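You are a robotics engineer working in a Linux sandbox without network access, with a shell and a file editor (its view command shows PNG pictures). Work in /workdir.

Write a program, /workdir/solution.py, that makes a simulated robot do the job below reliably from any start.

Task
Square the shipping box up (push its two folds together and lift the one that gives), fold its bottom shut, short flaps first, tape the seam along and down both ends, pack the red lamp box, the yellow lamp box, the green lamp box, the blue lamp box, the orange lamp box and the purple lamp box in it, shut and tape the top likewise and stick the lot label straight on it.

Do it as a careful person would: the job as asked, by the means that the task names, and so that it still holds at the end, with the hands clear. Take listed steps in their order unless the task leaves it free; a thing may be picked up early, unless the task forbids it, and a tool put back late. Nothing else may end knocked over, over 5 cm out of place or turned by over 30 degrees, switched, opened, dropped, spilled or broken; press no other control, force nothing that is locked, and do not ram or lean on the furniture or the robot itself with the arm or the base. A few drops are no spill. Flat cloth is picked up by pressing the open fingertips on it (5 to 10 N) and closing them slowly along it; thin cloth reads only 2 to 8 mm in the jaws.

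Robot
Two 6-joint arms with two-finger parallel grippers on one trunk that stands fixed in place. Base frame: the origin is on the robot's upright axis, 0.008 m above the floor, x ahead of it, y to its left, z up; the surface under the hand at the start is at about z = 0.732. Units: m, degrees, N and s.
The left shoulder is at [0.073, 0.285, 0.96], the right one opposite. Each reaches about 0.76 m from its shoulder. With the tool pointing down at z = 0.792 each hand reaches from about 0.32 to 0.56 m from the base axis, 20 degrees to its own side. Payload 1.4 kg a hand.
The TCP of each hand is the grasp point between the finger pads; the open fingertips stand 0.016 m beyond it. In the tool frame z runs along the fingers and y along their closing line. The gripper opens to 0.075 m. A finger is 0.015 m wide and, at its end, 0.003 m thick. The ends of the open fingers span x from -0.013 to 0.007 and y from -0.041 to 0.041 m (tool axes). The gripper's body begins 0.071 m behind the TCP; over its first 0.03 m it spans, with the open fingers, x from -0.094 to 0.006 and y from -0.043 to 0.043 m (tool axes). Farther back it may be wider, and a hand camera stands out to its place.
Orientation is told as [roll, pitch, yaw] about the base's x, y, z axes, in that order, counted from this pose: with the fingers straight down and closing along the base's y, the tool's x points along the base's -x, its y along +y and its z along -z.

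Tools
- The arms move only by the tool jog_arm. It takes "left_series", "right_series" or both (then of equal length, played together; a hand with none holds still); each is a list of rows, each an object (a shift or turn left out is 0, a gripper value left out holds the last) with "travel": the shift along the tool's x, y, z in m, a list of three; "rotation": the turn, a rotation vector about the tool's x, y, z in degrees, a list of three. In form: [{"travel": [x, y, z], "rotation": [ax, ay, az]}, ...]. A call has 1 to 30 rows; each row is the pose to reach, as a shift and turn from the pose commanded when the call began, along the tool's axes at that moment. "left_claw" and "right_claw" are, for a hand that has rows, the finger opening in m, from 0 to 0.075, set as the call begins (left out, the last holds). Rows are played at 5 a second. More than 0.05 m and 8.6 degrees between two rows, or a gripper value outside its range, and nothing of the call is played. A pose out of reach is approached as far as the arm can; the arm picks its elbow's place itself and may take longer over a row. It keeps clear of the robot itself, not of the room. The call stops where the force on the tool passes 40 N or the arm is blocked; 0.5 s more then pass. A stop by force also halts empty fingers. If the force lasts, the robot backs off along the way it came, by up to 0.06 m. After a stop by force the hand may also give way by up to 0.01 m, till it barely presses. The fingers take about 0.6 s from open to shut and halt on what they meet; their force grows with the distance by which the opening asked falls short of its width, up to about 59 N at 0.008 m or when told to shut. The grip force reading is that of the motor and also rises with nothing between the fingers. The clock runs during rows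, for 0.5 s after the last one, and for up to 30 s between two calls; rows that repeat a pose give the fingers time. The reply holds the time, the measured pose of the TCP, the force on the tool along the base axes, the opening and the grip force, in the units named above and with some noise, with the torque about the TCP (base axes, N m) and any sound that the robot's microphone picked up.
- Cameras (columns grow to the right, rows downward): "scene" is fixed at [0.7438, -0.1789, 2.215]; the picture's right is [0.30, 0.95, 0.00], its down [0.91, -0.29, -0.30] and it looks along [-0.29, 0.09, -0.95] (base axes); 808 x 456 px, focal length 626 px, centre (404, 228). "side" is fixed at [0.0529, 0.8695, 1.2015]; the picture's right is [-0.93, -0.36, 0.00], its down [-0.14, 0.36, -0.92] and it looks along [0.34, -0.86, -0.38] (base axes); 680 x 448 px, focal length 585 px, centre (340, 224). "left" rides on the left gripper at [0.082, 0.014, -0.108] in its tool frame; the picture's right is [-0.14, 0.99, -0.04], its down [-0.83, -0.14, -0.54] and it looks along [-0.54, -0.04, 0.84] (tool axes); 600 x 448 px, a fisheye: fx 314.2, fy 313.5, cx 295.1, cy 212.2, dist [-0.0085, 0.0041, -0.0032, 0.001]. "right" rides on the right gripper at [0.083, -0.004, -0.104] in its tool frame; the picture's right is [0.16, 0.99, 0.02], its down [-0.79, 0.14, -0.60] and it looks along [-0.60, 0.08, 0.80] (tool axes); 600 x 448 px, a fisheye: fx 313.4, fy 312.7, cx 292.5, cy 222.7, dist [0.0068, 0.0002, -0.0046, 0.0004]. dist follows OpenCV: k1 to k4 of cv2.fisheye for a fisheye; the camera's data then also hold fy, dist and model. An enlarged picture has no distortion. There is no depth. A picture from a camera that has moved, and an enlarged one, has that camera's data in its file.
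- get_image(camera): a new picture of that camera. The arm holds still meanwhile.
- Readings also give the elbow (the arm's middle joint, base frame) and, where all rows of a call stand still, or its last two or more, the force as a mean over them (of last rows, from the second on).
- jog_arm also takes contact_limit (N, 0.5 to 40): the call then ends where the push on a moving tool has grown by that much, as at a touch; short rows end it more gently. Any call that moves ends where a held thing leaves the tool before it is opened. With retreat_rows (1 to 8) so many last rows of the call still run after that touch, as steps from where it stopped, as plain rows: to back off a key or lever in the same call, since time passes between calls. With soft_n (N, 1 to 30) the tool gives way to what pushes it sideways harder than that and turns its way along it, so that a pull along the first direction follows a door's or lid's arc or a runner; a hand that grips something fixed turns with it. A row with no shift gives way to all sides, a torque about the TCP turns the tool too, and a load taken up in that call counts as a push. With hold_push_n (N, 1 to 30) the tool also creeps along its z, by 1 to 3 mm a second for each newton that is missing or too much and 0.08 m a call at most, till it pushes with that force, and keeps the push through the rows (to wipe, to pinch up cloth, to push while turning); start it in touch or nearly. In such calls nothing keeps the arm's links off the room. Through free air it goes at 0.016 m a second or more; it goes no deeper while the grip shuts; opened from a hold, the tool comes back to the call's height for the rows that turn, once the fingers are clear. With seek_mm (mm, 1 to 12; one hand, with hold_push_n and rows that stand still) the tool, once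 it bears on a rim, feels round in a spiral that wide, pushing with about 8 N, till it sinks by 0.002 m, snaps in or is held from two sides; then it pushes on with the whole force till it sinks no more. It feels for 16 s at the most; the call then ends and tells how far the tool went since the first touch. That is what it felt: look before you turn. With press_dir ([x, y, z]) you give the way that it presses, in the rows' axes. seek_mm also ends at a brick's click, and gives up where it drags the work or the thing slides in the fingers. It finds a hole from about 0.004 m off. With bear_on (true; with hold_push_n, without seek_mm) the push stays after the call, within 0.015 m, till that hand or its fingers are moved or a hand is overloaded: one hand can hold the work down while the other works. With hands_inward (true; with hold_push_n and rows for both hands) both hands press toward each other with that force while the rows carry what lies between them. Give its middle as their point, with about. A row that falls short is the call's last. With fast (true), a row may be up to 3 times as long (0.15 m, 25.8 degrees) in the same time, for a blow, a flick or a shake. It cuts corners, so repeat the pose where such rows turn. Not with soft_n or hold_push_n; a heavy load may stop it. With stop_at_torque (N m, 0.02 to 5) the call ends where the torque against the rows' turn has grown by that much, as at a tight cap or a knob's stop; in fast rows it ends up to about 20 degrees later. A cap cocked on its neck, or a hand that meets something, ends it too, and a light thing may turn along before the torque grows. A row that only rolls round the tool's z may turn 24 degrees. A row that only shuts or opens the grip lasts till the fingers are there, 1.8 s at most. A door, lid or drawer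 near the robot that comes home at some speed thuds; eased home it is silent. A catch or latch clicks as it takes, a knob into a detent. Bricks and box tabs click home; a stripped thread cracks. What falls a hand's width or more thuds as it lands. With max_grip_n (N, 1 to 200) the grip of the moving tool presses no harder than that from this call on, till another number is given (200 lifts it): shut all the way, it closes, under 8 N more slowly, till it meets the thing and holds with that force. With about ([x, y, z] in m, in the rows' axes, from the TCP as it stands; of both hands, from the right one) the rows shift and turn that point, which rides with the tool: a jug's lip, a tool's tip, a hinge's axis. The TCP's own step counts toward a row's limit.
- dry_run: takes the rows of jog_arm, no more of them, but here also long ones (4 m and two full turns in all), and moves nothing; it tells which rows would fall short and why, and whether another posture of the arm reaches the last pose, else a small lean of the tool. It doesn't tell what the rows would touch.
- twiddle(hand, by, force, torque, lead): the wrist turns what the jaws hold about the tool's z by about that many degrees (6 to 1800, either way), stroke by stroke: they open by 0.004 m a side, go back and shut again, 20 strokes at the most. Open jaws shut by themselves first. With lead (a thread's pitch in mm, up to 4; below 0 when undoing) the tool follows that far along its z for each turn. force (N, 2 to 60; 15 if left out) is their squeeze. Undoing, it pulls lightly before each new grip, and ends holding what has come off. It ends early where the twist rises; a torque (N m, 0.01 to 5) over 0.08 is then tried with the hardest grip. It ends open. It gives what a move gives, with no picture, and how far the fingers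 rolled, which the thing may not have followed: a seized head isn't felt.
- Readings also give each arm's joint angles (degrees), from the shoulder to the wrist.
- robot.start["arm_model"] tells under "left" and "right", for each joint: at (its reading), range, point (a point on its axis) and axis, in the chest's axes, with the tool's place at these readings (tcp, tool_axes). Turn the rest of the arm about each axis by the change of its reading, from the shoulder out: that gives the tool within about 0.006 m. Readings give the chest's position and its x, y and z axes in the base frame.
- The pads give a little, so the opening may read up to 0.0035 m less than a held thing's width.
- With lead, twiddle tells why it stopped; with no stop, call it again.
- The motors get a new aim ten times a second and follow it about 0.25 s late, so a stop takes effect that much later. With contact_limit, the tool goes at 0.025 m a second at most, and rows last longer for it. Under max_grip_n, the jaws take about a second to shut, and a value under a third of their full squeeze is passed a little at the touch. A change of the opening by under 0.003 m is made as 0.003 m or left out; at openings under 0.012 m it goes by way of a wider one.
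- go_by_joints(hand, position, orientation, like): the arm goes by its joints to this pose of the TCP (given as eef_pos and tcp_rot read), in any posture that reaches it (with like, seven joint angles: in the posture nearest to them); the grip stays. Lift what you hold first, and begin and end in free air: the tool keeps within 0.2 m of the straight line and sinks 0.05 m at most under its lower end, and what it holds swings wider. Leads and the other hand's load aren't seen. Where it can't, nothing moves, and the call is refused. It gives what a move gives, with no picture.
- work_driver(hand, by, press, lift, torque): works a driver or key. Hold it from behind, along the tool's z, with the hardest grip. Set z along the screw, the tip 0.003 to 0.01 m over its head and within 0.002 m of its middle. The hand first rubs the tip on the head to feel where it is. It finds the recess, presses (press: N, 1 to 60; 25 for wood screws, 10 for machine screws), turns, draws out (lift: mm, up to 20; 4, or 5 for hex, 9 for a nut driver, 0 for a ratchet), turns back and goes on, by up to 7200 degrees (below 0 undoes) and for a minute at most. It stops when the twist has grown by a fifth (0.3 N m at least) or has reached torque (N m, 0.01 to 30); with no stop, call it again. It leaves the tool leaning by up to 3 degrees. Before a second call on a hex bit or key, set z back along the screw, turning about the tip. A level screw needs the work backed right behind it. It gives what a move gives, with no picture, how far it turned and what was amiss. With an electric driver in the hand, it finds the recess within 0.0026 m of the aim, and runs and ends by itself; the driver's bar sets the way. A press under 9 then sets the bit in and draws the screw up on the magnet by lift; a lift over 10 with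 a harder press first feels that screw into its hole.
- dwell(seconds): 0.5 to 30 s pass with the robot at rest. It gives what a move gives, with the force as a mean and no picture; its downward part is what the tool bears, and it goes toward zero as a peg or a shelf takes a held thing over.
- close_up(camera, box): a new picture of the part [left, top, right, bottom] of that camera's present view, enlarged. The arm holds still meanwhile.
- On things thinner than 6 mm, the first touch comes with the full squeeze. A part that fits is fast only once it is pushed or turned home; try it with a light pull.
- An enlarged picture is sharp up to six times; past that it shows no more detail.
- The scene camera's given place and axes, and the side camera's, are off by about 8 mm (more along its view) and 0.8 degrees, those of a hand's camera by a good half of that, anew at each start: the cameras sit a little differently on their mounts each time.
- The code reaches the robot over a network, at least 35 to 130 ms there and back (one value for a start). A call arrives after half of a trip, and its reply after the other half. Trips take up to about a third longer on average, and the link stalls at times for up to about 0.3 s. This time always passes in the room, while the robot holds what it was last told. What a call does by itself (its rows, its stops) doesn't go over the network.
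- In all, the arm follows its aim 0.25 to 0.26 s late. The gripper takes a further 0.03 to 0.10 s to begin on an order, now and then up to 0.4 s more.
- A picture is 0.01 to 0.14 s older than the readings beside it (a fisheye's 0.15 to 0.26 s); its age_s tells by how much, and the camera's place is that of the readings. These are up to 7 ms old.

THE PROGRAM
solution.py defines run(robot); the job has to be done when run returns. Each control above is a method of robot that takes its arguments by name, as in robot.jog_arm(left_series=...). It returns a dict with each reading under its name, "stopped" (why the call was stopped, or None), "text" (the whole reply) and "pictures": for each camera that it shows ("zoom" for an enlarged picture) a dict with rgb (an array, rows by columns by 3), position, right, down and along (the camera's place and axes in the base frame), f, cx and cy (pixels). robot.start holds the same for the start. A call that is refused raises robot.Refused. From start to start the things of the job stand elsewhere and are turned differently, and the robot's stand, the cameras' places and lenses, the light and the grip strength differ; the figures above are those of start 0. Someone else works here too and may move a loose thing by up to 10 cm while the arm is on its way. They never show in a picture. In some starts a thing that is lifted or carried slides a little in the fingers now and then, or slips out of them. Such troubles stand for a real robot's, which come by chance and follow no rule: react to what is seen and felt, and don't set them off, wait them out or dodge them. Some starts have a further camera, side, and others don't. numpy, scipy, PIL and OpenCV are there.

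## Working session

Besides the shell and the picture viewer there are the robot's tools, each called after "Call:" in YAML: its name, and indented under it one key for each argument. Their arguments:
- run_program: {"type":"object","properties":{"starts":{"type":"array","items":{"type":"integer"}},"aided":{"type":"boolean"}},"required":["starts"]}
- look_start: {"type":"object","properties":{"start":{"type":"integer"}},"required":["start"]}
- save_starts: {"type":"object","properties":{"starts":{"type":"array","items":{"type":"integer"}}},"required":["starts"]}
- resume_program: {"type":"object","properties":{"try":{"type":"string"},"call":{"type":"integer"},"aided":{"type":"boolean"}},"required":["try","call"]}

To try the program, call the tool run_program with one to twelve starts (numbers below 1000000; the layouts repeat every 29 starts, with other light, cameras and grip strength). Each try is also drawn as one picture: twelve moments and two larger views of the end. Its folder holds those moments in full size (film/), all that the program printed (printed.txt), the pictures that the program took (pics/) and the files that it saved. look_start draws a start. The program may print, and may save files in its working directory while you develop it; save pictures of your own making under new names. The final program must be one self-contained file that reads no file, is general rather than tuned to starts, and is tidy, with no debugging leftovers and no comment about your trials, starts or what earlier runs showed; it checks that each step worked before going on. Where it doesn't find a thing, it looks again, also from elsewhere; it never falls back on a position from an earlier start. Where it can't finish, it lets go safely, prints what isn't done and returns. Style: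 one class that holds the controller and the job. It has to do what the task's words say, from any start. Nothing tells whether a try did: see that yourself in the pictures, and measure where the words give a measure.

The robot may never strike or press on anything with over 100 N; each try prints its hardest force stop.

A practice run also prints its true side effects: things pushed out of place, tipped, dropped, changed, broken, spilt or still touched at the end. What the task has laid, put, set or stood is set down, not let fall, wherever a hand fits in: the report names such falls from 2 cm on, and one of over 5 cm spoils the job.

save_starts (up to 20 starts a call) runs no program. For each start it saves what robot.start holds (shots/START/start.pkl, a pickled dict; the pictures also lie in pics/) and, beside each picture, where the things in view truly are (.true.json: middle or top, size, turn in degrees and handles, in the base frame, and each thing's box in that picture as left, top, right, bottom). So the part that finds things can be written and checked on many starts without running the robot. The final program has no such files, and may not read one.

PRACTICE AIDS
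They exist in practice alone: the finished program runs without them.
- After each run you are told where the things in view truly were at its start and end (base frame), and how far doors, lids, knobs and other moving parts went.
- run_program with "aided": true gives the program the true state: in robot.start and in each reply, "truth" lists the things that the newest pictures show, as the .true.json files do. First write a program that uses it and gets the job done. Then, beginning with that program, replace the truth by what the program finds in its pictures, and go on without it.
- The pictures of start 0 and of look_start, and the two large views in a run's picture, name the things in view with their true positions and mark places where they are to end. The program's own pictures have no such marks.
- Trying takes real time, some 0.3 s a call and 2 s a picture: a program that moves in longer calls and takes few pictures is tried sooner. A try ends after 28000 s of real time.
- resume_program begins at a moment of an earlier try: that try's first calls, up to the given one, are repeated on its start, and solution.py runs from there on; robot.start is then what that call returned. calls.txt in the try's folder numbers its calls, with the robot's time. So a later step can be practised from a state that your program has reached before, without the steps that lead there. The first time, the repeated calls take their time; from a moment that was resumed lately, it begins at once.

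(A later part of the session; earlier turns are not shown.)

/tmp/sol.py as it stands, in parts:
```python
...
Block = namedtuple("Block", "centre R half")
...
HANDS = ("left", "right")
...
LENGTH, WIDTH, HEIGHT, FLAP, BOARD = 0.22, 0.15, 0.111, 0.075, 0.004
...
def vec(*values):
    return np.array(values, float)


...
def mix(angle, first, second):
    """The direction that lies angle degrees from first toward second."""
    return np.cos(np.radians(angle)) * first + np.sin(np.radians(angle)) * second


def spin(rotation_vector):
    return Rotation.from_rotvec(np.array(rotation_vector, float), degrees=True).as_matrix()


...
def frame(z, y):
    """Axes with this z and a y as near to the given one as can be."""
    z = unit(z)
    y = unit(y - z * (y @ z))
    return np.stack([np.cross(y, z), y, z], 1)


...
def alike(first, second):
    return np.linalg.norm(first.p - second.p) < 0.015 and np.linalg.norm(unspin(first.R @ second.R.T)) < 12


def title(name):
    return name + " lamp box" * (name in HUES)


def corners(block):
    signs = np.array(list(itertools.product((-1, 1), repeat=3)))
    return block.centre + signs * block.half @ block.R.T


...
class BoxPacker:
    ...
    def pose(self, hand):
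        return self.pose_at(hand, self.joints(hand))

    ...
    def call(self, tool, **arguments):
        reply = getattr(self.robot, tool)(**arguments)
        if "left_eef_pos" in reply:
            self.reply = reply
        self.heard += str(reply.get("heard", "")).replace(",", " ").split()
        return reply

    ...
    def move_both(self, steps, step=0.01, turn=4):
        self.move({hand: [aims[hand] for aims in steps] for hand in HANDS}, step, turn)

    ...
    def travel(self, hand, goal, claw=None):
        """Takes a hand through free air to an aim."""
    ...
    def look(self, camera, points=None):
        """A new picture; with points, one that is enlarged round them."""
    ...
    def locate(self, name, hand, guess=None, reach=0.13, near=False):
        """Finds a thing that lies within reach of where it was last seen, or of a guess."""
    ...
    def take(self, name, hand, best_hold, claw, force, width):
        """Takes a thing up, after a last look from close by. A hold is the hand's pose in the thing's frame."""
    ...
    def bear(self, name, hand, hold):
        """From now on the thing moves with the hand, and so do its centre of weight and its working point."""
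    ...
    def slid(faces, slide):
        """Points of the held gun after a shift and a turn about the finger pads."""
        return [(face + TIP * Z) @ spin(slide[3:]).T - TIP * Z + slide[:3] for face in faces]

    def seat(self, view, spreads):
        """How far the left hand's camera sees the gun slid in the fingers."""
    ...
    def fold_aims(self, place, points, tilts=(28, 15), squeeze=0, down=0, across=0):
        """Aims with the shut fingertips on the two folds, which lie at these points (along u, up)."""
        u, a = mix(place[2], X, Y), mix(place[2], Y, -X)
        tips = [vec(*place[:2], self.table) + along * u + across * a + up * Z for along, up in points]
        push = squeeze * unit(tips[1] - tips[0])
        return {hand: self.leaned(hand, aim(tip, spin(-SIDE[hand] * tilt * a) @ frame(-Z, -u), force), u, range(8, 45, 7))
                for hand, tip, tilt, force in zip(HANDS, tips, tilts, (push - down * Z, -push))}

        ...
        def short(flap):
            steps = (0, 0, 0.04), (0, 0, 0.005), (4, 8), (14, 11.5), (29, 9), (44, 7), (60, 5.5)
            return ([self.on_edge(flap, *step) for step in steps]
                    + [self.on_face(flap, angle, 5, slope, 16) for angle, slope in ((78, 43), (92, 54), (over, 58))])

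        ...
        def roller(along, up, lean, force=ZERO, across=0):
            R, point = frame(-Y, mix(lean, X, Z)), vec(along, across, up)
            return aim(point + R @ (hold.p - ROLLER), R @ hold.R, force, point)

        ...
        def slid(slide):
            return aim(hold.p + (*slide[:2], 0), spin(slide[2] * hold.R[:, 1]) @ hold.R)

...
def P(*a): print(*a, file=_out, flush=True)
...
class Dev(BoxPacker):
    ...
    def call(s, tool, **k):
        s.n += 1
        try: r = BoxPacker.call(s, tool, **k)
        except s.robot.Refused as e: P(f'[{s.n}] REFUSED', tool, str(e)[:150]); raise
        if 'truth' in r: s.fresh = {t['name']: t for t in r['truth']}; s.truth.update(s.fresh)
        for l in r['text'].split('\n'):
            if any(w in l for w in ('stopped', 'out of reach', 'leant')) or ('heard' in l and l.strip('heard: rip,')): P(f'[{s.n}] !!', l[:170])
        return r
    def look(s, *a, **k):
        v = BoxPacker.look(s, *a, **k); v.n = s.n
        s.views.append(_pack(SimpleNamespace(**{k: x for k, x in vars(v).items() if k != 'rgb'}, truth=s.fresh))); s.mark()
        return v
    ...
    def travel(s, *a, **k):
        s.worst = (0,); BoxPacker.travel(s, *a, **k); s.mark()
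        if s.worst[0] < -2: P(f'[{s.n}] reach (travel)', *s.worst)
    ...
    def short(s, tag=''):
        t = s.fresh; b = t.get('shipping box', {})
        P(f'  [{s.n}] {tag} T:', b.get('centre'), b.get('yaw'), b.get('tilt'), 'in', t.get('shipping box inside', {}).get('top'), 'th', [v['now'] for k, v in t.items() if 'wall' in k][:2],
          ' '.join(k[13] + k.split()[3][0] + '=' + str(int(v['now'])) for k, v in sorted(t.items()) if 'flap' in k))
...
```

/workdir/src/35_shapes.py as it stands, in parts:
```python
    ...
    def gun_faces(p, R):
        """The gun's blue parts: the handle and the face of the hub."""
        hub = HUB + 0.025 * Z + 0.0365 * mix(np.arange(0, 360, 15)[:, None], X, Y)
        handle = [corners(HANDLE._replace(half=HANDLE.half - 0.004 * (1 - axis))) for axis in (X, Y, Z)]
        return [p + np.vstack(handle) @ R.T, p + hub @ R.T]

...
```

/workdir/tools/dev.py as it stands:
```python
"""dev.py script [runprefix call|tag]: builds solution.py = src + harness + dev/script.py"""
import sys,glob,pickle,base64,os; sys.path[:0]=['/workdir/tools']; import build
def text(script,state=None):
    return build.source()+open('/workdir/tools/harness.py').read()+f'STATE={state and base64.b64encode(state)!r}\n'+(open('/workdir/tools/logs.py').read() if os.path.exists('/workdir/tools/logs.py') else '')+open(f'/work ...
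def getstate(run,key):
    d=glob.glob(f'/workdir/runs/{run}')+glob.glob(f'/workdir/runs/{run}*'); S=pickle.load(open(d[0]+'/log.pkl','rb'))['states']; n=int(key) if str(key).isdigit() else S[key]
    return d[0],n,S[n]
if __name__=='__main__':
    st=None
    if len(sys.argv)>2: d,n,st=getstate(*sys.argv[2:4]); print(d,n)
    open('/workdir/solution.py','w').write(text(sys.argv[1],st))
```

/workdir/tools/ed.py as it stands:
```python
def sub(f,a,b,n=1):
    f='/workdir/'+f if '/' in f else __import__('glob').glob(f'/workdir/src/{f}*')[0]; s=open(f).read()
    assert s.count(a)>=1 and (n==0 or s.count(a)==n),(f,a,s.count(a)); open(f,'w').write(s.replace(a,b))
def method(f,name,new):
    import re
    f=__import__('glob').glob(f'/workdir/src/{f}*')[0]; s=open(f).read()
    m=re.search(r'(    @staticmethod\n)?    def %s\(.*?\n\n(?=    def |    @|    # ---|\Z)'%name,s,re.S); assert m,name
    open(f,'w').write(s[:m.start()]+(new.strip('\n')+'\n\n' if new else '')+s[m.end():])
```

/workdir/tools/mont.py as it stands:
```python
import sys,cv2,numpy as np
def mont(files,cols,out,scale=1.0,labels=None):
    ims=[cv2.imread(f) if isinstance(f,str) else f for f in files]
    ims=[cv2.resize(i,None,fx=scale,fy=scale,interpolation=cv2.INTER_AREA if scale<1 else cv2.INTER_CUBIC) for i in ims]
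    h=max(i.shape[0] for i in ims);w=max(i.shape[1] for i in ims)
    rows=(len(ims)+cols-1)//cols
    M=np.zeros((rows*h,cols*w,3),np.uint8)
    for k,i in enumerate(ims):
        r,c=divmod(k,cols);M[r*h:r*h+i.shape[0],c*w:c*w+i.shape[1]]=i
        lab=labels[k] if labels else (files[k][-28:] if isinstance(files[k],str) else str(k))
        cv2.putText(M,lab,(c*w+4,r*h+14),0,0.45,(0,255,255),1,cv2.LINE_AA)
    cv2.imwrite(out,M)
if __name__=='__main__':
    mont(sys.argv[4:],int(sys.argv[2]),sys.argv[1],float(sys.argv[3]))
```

```bash
cd /workdir && cat > /tmp/e1.py <<'EOF'
import sys; sys.path[:0]=['/workdir/tools']
from ed import sub, method
sub('50','''        axes = [spin(-lean * Y) @ frame(-Z, -Y if for_taping else Y) for lean in (27, 22, 32, 17, 38, 12, 44)]
''','''        leans, y = ((27, 22, 30, 17, 12), -Y) if for_taping else ((27, 22, 32, 17, 38, 12, 44), Y)
        axes = [spin(-lean * Y) @ frame(-Z, y) for lean in leans]
''')
sub('50','''                self.bear(name, hand, hold)
                self.move''','''                self.bear(name, hand, hold)
                if name == "gun":
                    self.learn_seat()
                self.move''')
method('50','take_gun','''
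    def take_gun(self, hold):
        self.take("gun", "left", lambda: hold, 0.05, 200, 0.021)
''')
sub('50','''    def present_hold(self):''','''    def learn_seat(self):
        """Notes how the hand's camera sees the gun sit in the fingers that have just taken it."""
        load, view = self.arms["left"].load, self.look("left")
        hold = load.first_hold = load.hold
        load.faces, load.slide = self.gun_faces(-hold.p @ hold.R, hold.R.T), np.zeros(6)
        for _ in range(3):
            load.faces = self.slid(load.faces, self.seat(view, (0.01, 0.005, 0.01, 3, 5, 3)))

    def present_hold(self):''')
sub('65','up=[roller(0.126, up, 14, -7.5 * X)','up=[roller(0.114, up, 14, -7.5 * X)')
sub('65','roller(0.092, 0.025, 11), roller(0.09, 0.013, 10)]','roller(0.088, 0.025, 11), roller(0.086, 0.013, 10)]')
sub('65','press=[roller(0.09, 0.013','press=[roller(0.086, 0.013')
sub('65','((0.08, 18), (0.06, 22)','((0.078, 18), (0.06, 22)')
sub('65','''roller(-0.131, 0.014, 50),
                  roller(-0.131, -0.028, 52)]''','''roller(-0.138, 0.014, 50),
                  roller(-0.138, -0.01, 51), roller(-0.131, -0.028, 52)]''')
method('40','approach','''
    def approach(self, name, aims_at, claw=0, near=False):
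        """Brings hands to the aims for a thing's place, and looks again till the thing is still in that place."""
        for attempt in range(5):
            before = self.places[name]
            goals = aims_at(before)
            for hand, goal in goals.items():
                self.travel(hand, goal, claw)
            place = self.locate(name, hand, near=near)
            new = aims_at(place)
            if all(alike(goals[hand], new[hand]) for hand in goals) or attempt and np.linalg.norm((place - before)[:2]) < 0.015:
                for hand in goals:
                    if not alike(self.pose(hand), new[hand]):
                        self.travel(hand, new[hand], claw)
                return place
        raise RuntimeError(f"the {title(name)} doesn't stay in its place")
''')
EOF
./py /tmp/e1.py; cat src/35_shapes.py; ls runs | tail -20
```

```text
    # ------------------------------------------------------------------ the things' shapes

    @staticmethod
    def carton(centre, R, corner=90, upper=(0, 0, 0, 0), lower=(0, 0, 0, 0)):
        """The carton's panels. R holds u, a and the tube's axis; flaps count front, right, back, left."""
        u, a, axis = R.T
        slant = mix(corner, u, a)
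        blocks = []
        for side, along, over in zip(range(4), (u, slant, -u, -slant), (-slant, u, slant, -u)):
            length, apart = (WIDTH, LENGTH) if side % 2 else (LENGTH, WIDTH)
            height = HEIGHT - 2 * BOARD * (side % 2)
            outward = np.cross(along, axis)
            middle = centre + apart / 2 * over + BOARD / 2 * outward
            blocks.append(Block(middle, frame(axis, outward), vec(length, BOARD, height) / 2))
            for end, angle in ((axis, upper[side]), (-axis, lower[side])):
                flap = mix(angle, end, -outward)
                blocks.append(Block(middle + height / 2 * end + FLAP / 2 * flap, frame(flap, np.cross(flap, along)),
                                    vec(length - 0.006, BOARD, FLAP) / 2))
        return blocks

    def lying_carton(self, x, y, yaw, corner=2):
        """The carton on its front wall, whose middle is at x, y."""
        u = mix(yaw, X, Y)
        centre = vec(x, y, self.table + BOARD) + WIDTH / 2 * mix(corner, u, Z)
        return self.carton(centre, np.stack([u, Z, np.cross(u, Z)], 1), corner)

    def flat_faces(self, place):
        """The faces of the flat carton that the light falls on, with their rounded edges."""
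        blocks = [block._replace(half=block.half + (0.0012, 0, 0.0017)) for block in self.lying_carton(*place)]
        return ([corners(block._replace(half=block.half - 0.012 * X)) for block in blocks[:6]]
                + [corners(block)[[2, 3, 6, 7]] for block in blocks[6:]])

    def lying_gun(self, place):
        """The front end of the handle and the gun's axes: x along the handle, z along the roll's axle."""
        return vec(*place[:2], self.table + GUN_HALF), spin(place[2] * Z)

    @staticmethod
    def gun_faces(p, R):
        """The gun's blue parts: the handle and the face of the hub."""
        hub = HUB + 0.025 * Z + 0.0365 * mix(np.arange(0, 360, 15)[:, None], X, Y)
        handle = [corners(HANDLE._replace(half=HANDLE.half - 0.004 * (1 - axis))) for axis in (X, Y, Z)]
        return [p + np.vstack(handle) @ R.T, p + hub @ R.T]

    @staticmethod
    def gun_blocks(p, R):
        parts = [HANDLE, Block(vec(0.138, -0.008, 0), spin(-35 * Z), vec(0.055, 0.022, GUN_HALF)),
                 Block(HUB, np.eye(3), vec(0.055, 0.04, GUN_HALF)), Block(HUB, np.eye(3), vec(0.04, 0.055, GUN_HALF))]
        return [Block(p + R @ part.centre, R @ part.R, part.half) for part in parts]

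    def lamp_block(self, place):
        """A lamp box that stands, or that is tipped over by 90 degrees."""
        x, y, yaw, side, height, tipped = place
        return Block(vec(x, y, self.table + (side if tipped else height) / 2), spin(yaw * Z) @ spin(tipped * Y),
                     vec(side, side, height) / 2)

    def label_block(self, place):
        return Block(vec(*place[:2], self.table + place[3]), spin(place[2] * Z), LABEL / 2)

    def feeder_block(self, place):
        R = spin(place[2] * Z)
        return Block(vec(*place[:2], self.table) + R @ (0, 0.039, FEEDER[2] / 2), R, FEEDER / 2)

    def standing_box(self, place, flaps=None):
        """The squared carton, which stands on its open flaps or on its shut bottom."""
        centre = vec(*place[:2], self.table + self.rim - HEIGHT / 2)
        return self.carton(centre, spin(place[2] * Z), place[3], self.flaps if flaps is None else flaps, [90 * (self.rim == ON_BOTTOM)] * 4)

110_start10
110_start11
110_start12
110_start3
110_start4
110_start5
110_start8
111_start4
112_start0
112_start11
112_start13
112_start14
112_start15
112_start16
112_start17
112_start2
112_start7
112_start9
113_start16
114_start16
```

```bash
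cd /workdir && cat runs/114_start16/printed.txt | cut -c1-220 | head -30; cat tools/harness.py | head -90; cat tools/sq.py
```

```text
# ======================================================================= dev harness
import pickle, base64, zlib, traceback, time
np.set_printoptions(precision=4, suppress=True, linewidth=190)
_out = open('out.txt', 'w')
def P(*a): print(*a, file=_out, flush=True)
def _pack(o):
    if isinstance(o, Aim): return ('__Aim', tuple(o))
    if isinstance(o, Block): return ('__Block', tuple(o))
    if isinstance(o, SimpleNamespace): return ('__NS', _pack(vars(o)))
    if isinstance(o, dict): return {k: _pack(v) for k, v in o.items()}
    if isinstance(o, (list, tuple)): return type(o)(_pack(v) for v in o)
    return o
def _unpack(o):
    if isinstance(o, tuple) and len(o) == 2 and isinstance(o[0], str) and o[0].startswith('__'):
        return Aim(*o[1]) if o[0] == '__Aim' else Block(*o[1]) if o[0] == '__Block' else SimpleNamespace(**_unpack(o[1]))
    if isinstance(o, dict): return {k: _unpack(v) for k, v in o.items()}
    if isinstance(o, (list, tuple)): return type(o)(_unpack(v) for v in o)
    return o
class Halt(BaseException): pass
class Dev(BoxPacker):
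    def __init__(s, robot, state=None):
        s.views = []; s.states = {}; s.truth = {t['name']: t for t in robot.start.get('truth', [])}; s.fresh = {}; s.n = 0
        if state: s.__dict__.update(_unpack(state)); s.robot = robot
        else: BoxPacker.__init__(s, robot)
        for k in HUES:
            if k in s.places and len(s.places[k]) == 5: s.places[k] = np.r_[s.places[k], 0]
        for l in s.lenses.values():
            if 'shape' in l: l['rgb'] = np.zeros(l['shape'], np.uint8)
    def state(s):
        d = {k: v for k, v in vars(s).items() if k not in ('robot', 'views', 'states') and not callable(v)}
        d['reply'] = {k: v for k, v in s.reply.items() if k not in ('pictures', 'truth')}
        d['lenses'] = {c: dict({k: v for k, v in l.items() if k != 'rgb'}, shape=l['rgb'].shape) for c, l in s.lenses.items()}
        return zlib.compress(pickle.dumps(_pack(d)))
    def note(s, k, p): return BoxPacker.note(s, k, np.r_[p, 0] if k in HUES and len(p) == 5 else p)
    def mark(s, tag=''):
        s.states[s.n] = s.state()
        if tag: P(f'\n== [{s.n}] t={s.reply.get("clock")} {tag}'); s.states[tag] = s.n
    def call(s, tool, **k):
        s.n += 1
        try: r = BoxPacker.call(s, tool, **k)
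        except s.robot.Refused as e: P(f'[{s.n}] REFUSED', tool, str(e)[:150]); raise
        if 'truth' in r: s.fresh = {t['name']: t for t in r['truth']}; s.truth.update(s.fresh)
        for l in r['text'].split('\n'):
            if any(w in l for w in ('stopped', 'out of reach', 'leant')) or ('heard' in l and l.strip('heard: rip,')): P(f'[{s.n}] !!', l[:170])
        return r
    def look(s, *a, **k):
        v = BoxPacker.look(s, *a, **k); v.n = s.n
        s.views.append(_pack(SimpleNamespace(**{k: x for k, x in vars(v).items() if k != 'rgb'}, truth=s.fresh))); s.mark()
        return v
    def command(s, hand, goal):
        q = BoxPacker.command(s, hand, goal); r = s.room(hand, goal)
        if r < getattr(s, 'worst', (0,))[0]: s.worst = (round(r, 1), hand, s.posture(hand, goal)[0].round())
        return q
    def move(s, *a, **k):
        s.worst = (0,); BoxPacker.move(s, *a, **k); s.mark()
        if s.worst[0] < -2: P(f'[{s.n}] reach', *s.worst)
    def travel(s, *a, **k):
        s.worst = (0,); BoxPacker.travel(s, *a, **k); s.mark()
        if s.worst[0] < -2: P(f'[{s.n}] reach (travel)', *s.worst)
    def unroll(s, ways):
        n = len(s.heard); r = BoxPacker.unroll(s, ways); p = s.pose('left')
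        x = (p.p + p.R @ s.arms['left'].load.point - s.on_box(aim(ZERO, DOWN)).p) @ spin(s.places['box'][2] * Z)
        print(' %d%s' % (round(x[2] * 1000), ''.join(h[0].upper() for h in s.heard[n:])), end='', file=_out); return r
    def short(s, tag=''):
        t = s.fresh; b = t.get('shipping box', {})
        P(f'  [{s.n}] {tag} T:', b.get('centre'), b.get('yaw'), b.get('tilt'), 'in', t.get('shipping box inside', {}).get('top'), 'th', [v['now'] for k, v in t.items() if 'wall' in k][:2],
          ' '.join(k[13] + k.split()[3][0] + '=' + str(int(v['now'])) for k, v in sorted(t.items()) if 'flap' in k))
    def peek(s, tag='', at=None, size=0.16, camera='side'):
        at = vec(0.44, 0.03, 0.85) if at is None else at
        s.look(camera if camera in s.lenses else 'scene', corners(Block(at, np.eye(3), np.full(3, size)))); s.short(tag)
    def dump(s): pickle.dump(dict(views=s.views, states=s.states), open('log.pkl', 'wb'))
def run(robot):
    s = Dev(robot, STATE and pickle.loads(zlib.decompress(base64.b64decode(STATE))))
    try: main(s)
    except BaseException: P('ABORT', traceback.format_exc()[-900:])
    s.mark('end'); s.dump()
def _peek_ends(s):
    if not PEEK_ENDS: return
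    for h in HANDS:
        pts = np.array([s.on_box(aim(vec(-SIDE[h] * .114, a, z), DOWN)).p for a in (-.05, .05) for z in (-.09, 0)])
        for q in s.viewpoints(h, pts - .035 * Z, 1, .22, -.8 * SIDE[h] * mix(s.places['box'][2], X, Y)):
            s.travel(h, s.pose_at(h, q), OPEN); s.look(h, pts); P('ENDPIC', s.n)
        s.stand_back(h)
Dev.peek_ends = _peek_ends; PEEK_ENDS = False
from off import *
for run in sys.argv[1:]:
  for d in sorted(glob.glob(f'/workdir/runs/{run}*')):
    L=pickle.load(open(d+'/log.pkl','rb')); S=L['states']; out=[]; err=None
    for n in sorted(k for k in S if isinstance(k,int) and S.get('s2',0)<k<=S.get('s3',S.get('s2',0)+999)):
        b=Dev(SimpleNamespace(start={}),pickle.loads(zlib.decompress(S[n]))); pl=b.places['carton']
        if len(pl)>3: break
        T=[(b.pose(h).p-vec(*pl[:2],b.table))@spin(pl[2]*Z)-f[0]*X for h,f in zip(HANDS,FOLDS)]
        for v in unpack(L['views']):
            i=v.truth.get('shipping box inside')
            if v.n==n and i and abs(T[0][2]-.1)<.02 and abs(T[1][2]-.1)<.02: err=((vec(*i['top'])+.049*mix(pl[2]+90,X,Y)-vec(*pl[:2],b.table+.079))@spin(pl[2]*Z)*1000).round(); out+=["\n ",pl.round(3),err]
        if T[0][2]<.04: out.append('%d:L%d,%d R%d,%d'%(n,*np.round(T[0][::2]*1000),*np.round(T[1][::2]*1000)))
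    print(d[-10:],pl.round(3),err,*out)
```

```bash
cd /workdir && cat runs/114_start16/out.txt | cut -c1-220 | head -30; ls runs/114_start16/pics; ./py tools/mont.py view/a.png 4 0.5 $(ls runs/114_start16/pics/*.png | head -8)
```

```text
  [139] (30, 0) T: [0.455, 0.224, 0.748] -67.0 0 in [0.409, 0.205, 0.825] th [27.1, 27.1] bb=0 lb=0 lt=0 rb=0
[-3. -1. -2.] [-4. -3. -3.]
  [144] (32, 15) T: [0.454, 0.218, 0.775] -66.0 14 in [0.416, 0.18, 0.849] th [39.9, 39.9] bb=0 lb=0 lt=0 rb=0
[-1. -4. -5.] [ 4. -3. -8.]
  [149] (37, 21) T: [0.454, 0.218, 0.785] -66.0 20 in [0.42, 0.174, 0.857] th [52.3, 52.3] bb=0 lb=0 lt=0 rb=0
[-5. -3. -6.] [ 1. -2. -5.]
  [154] (38.5, 23) T: [0.453, 0.216, 0.748] -65.0 0 in [0.409, 0.195, 0.825] th [18.7, 161.3] bb=0 lb=0 lt=0 rb=0
[ 1. -5. -3.] [-9. -1.  2.]
  [159] (40, 25) T: [0.453, 0.216, 0.748] -65.0 0 in [0.409, 0.195, 0.825] th [161.3, 18.7] bb=0 lb=0 lt=0 rb=0
[ 8. -4.  1.] [-22.  -5.   3.]
  [164] (42, 27) T: [0.453, 0.216, 0.748] -65.0 0 in [0.409, 0.195, 0.825] th [161.3, 18.7] bb=0 lb=0 lt=0 rb=0
[ 9. -3.  1.] [-22.  -5.   3.]

== [164] t=300.6 end
167_zoom.json
167_zoom.png
169_zoom.json
169_zoom.png
172_zoom.json
172_zoom.png
174_zoom.json
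174_zoom.png
177_zoom.json
177_zoom.png
179_zoom.json
179_zoom.png
183_zoom.json
183_zoom.png
185_zoom.json
185_zoom.png
188_zoom.json
188_zoom.png
190_zoom.json
190_zoom.png
193_zoom.json
193_zoom.png
195_zoom.json
195_zoom.png
```

View /workdir/view/a.png

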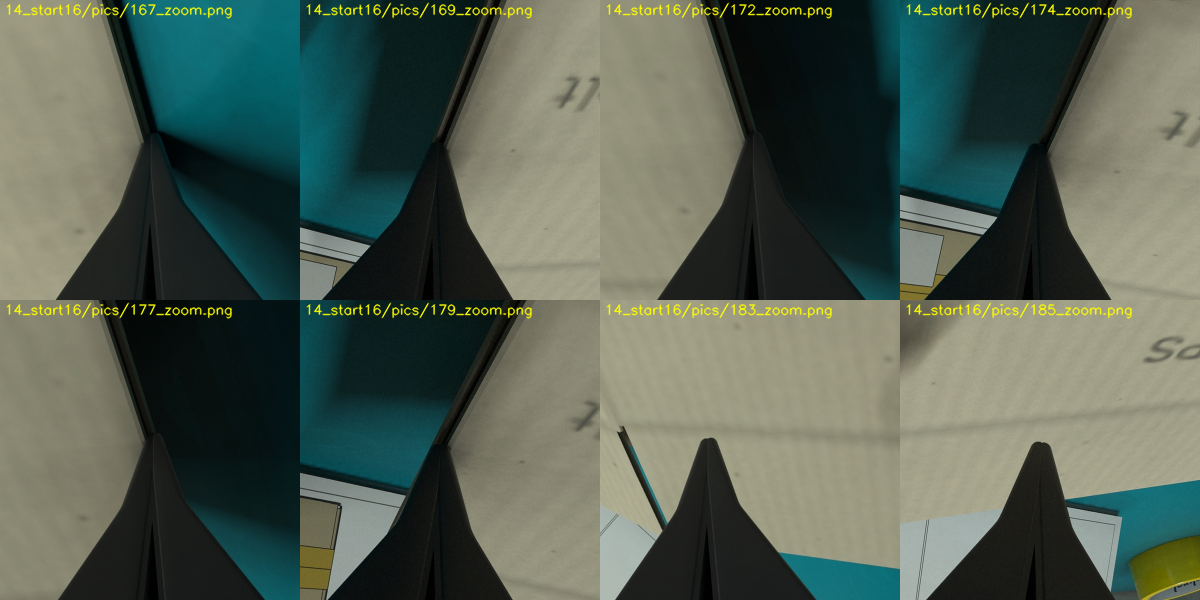

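```bash
cd /workdir && cat > /tmp/e1.py <<'EOF'
import sys; sys.path[:0]=['/workdir/tools']
from ed import sub, method
method('55','opening_aims','''
    def opening_aims(self, place, rise, tip):
        """The right wall has risen off the table by rise degrees, and the front wall by tip.

        The tips aim under the folds, so that any slipping takes them deeper.
        """
        hinge = vec(LENGTH / 2 + 0.002, -0.012)
        points = [hinge + 0.222 * mix(tip, -X, Y)[:2], hinge + 0.15 * mix(rise, X, Y)[:2]]
        tilts = np.interp(tip, (0, 15, 55), (28, 34, 45)), np.interp(rise, (28, 56, 90), (15, 30, 46))
        return self.fold_aims(place, points, tilts, np.interp(rise + tip, (45, 100), (8, 4)))
''')
EOF
./py /tmp/e1.py
cat > dev/d44.py <<'EOF'
def main(s):
    place=s.places['carton']
    def log(tag,pic):
        T=[((s.pose(h).p-s.arms[h].goal.p)@spin(place[2]*Z)*1000).round() for h in HANDS]
        for h in HANDS[:1+pic]: s.look(h,corners(Block(s.pose(h).p,np.eye(3),np.full(3,.016))))
        s.short(tag); P(*T)
    for a in ((30, 0), (32, 15),(42, 27), (56, 34), (75, 40), (90, 45), (90, 53)):
        s.move_both([s.opening_aims(place,*a)]); log(str(a),1)
    s.call('dwell',seconds=8)
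    for t in (45,30,20,10,0):
        s.move_both([s.opening_aims(place,90,t)]); log(str(t),t==0)
EOF
./py tools/dev.py d44 112_start16 134
```

```text
/workdir/runs/112_start16 134
```

Call:
resume_program:
  try: "112_start16"
  call: 134
  aided: true

```text
start 16: the program ran to its end; ended at 332 s after 53 calls; force stops 0; side effects: small carton right is still touched; small carton left is still touched; small carton left top is still touched; picture: runs/115_start16/film.png
truly, at the start (base frame, m): shipping box middle [0.458, 0.165, 0.748], turned -70.0 degrees; red lamp box middle [0.509, -0.27, 0.789], turned 140.0 degrees; shipping box inside top [0.412, 0.148, 0.825], turned -70.0 degrees; yellow lamp box middle [0.393, -0.291, 0.789], turned 3.0 degrees; green lamp box middle [0.585, -0.236, 0.789], turned -48.0 degrees; blue lamp box middle [0.571, -0.153, 0.789], turned 124.0 degrees; orange lamp box middle [0.437, -0.18, 0.789], turned 125.0 degrees; purple lamp box middle [0.373, -0.131, 0.789], turned -71.0 degrees; lot label middle [0.361, 0.6, 0.821], turned -93.0 degrees; shipping box left bottom flap middle [0.362, 0.167, 0.754], turned to 0.0 degrees (shut 90.0, open 0.0); shipping box front bottom flap middle [0.37, 0.133, 0.748], turned to 0.0 degrees (shut 90.0, open 0.0); shipping box left wall middle [0.446, 0.198, 0.754], turned to 2.0 degrees (shut 90.0, open 0.0); shipping box back bottom flap middle [0.421, -0.008, 0.757], turned to 0.0 degrees (shut 90.0, open 0.0); shipping box right bottom flap middle [0.437, -0.04, 0.751], turned to -0.0 degrees (shut 90.0, open 0.0); shipping box back wall middle [0.509, 0.024, 0.757], turned to 178.0 degrees (shut 90.0, open 0.0); shipping box left top flap middle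 [0.531, 0.229, 0.754], turned to 0.0 degrees (shut 90.0, open 0.0)
truly, at the end (base frame, m): shipping box middle [0.466, 0.192, 0.755], turned -72.0 degrees; red lamp box middle [0.509, -0.27, 0.789], turned 140.0 degrees; shipping box inside top [0.421, 0.172, 0.831], turned -72.0 degrees; green lamp box middle [0.585, -0.236, 0.789], turned -48.0 degrees; blue lamp box middle [0.571, -0.153, 0.789], turned 124.0 degrees; orange lamp box middle [0.437, -0.18, 0.789], turned 125.0 degrees; purple lamp box middle [0.373, -0.131, 0.789], turned -71.0 degrees; lot label middle [0.361, 0.6, 0.821], turned -93.0 degrees; shipping box right wall middle [0.493, 0.11, 0.821], turned to 113.6 degrees (shut 90.0, open 0.0); shipping box left wall middle [0.424, 0.322, 0.833], turned to 113.6 degrees (shut 90.0, open 0.0); shipping box right bottom flap middle [0.407, 0.082, 0.821], turned to -0.0 degrees (shut 90.0, open 0.0); shipping box left bottom flap middle [0.338, 0.295, 0.833], turned to -0.0 degrees (shut 90.0, open 0.0); shipping box right top flap middle [0.578, 0.138, 0.821], turned to -0.0 degrees (shut 90.0, open 0.0); shipping box left top flap middle [0.509, 0.35, 0.833], turned to -0.0 degrees (shut 90.0, open 0.0); shipping box back wall middle [0.45, 0.241, 0.899], turned to 66.4 degrees (shut 90.0, open 0.0); shipping box front bottom flap middle [0.377, 0.163, 0.754], turned to 0.0 degrees (shut 90.0, open 0.0)
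truly, parts that move: shipping box left bottom flap turns from 90 (shut) to 0 (open) degrees: 0 at the start, 0 to 0 on the way, -0 at the end; shipping box front bottom flap turns from 90 (shut) to 0 (open) degrees: 0 at the start, 0 to 0 on the way, 0 at the end; shipping box left wall turns from 90 (shut) to 0 (open) degrees: 2 at the start, 2 to 135 on the way, 113.6 at the end; shipping box back bottom flap turns from 90 (shut) to 0 (open) degrees: 0 at the start, 0 to 0 on the way, -0 at the end; shipping box right bottom flap turns from 90 (shut) to 0 (open) degrees: -0 at the start, -0 to -0 on the way, -0 at the end; shipping box back wall turns from 90 (shut) to 0 (open) degrees: 178 at the start, 45 to 178 on the way, 66.4 at the end; shipping box left top flap turns from 90 (shut) to 0 (open) degrees: 0 at the start, 0 to 0 on the way, -0 at the end; shipping box right wall turns from 90 (shut) to 0 (open) degrees: 28.8 at the start, 24.5 to 135 on the way, 113.6 at the end
```

```bash
cd /workdir && d=$(ls -d runs/* | tail -1); cat $d/out.txt | cut -c1-200; ./py tools/mont.py view/a.png 6 0.36 $(ls $d/pics/*.png | head -14) $(ls $d/pics/*.png | tail -2)
```

```text
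  [139] (30, 0) T: [0.454, 0.224, 0.748] -67.0 0 in [0.409, 0.205, 0.825] th [24.5, 24.5] bb=0 lb=0 lt=0 rb=0
[-3. -2. 11.] [-1. -4.  1.]
  [144] (32, 15) T: [0.456, 0.22, 0.768] -66.0 10 in [0.416, 0.187, 0.843] th [35.8, 35.8] bb=0 lb=0 lt=0 rb=0
[-3. -4. -5.] [ 2.  0. -1.]
  [149] (42, 27) T: [0.459, 0.214, 0.79] -66.0 22 in [0.426, 0.167, 0.861] th [58.0, 58.0] bb=0 lb=0 lt=0 rb=0
[-6. -2. -5.] [7. 0. 3.]
  [154] (56, 34) T: [0.461, 0.206, 0.803] -65.0 30 in [0.433, 0.15, 0.869] th [85.0, 85.0] lb=0 lt=0 rb=0 rt=0
[-6. -4. -3.] [ 2.  1. 14.]
  [159] (75, 40) T: [0.465, 0.198, 0.815] -65.0 38 in [0.44, 0.135, 0.875] th [118.8, 118.8] lb=0 lt=0 rb=0 rt=0
[-4. -2.  1.] [-12.  -1.  20.]
  [164] (90, 45) T: [0.469, 0.193, 0.819] -66.0 41 in [0.445, 0.127, 0.877] th [135.0, 135.0] lb=0 lt=0 rb=0 rt=0
[-6.  1. -4.] [-6. -2. 19.]
  [169] (90, 53) T: [0.476, 0.191, 0.827] -69.0 46 in [0.452, 0.121, 0.882] th [135.0, 135.0] lb=0 lt=0 rb=0 rt=0
[-17.   1. -13.] [ 4.  2. 20.]
  [173] 45 T: [0.474, 0.193, 0.823] -68.0 43 in [0.448, 0.126, 0.879] th [135.0, 135.0] bb=0 lb=0 lt=0 rb=0
[-1. -1. -1.] [-2.  2. 19.]
  [176] 30 T: [0.47, 0.204, 0.806] -68.0 32 in [0.438, 0.148, 0.871] th [131.3, 131.3] bb=0 lb=0 lt=0 rb=0
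[ 9.  2. 10.] [-18.  -1.  17.]
  [179] 20 T: [0.466, 0.204, 0.789] -69.0 22 in [0.43, 0.159, 0.86] th [124.8, 124.8] fb=0 lb=0 lt=0 rb=0
[13. -1. 10.] [-17.  -8.   5.]
  [182] 10 T: [0.464, 0.205, 0.771] -70.0 12 in [0.423, 0.173, 0.846] th [115.4, 115.4] fb=0 lb=0 lt=0 rb=0
[13.  1. 11.] [-13.  -9.  -2.]
  [187] 0 T: [0.466, 0.192, 0.755] -72.0 3 in [0.421, 0.172, 0.831] th [113.6, 113.6] lb=0 lt=0 rb=0 rt=0
[12.  3. 13.] [-11. -12. -14.]

== [187] t=331.9 end
```

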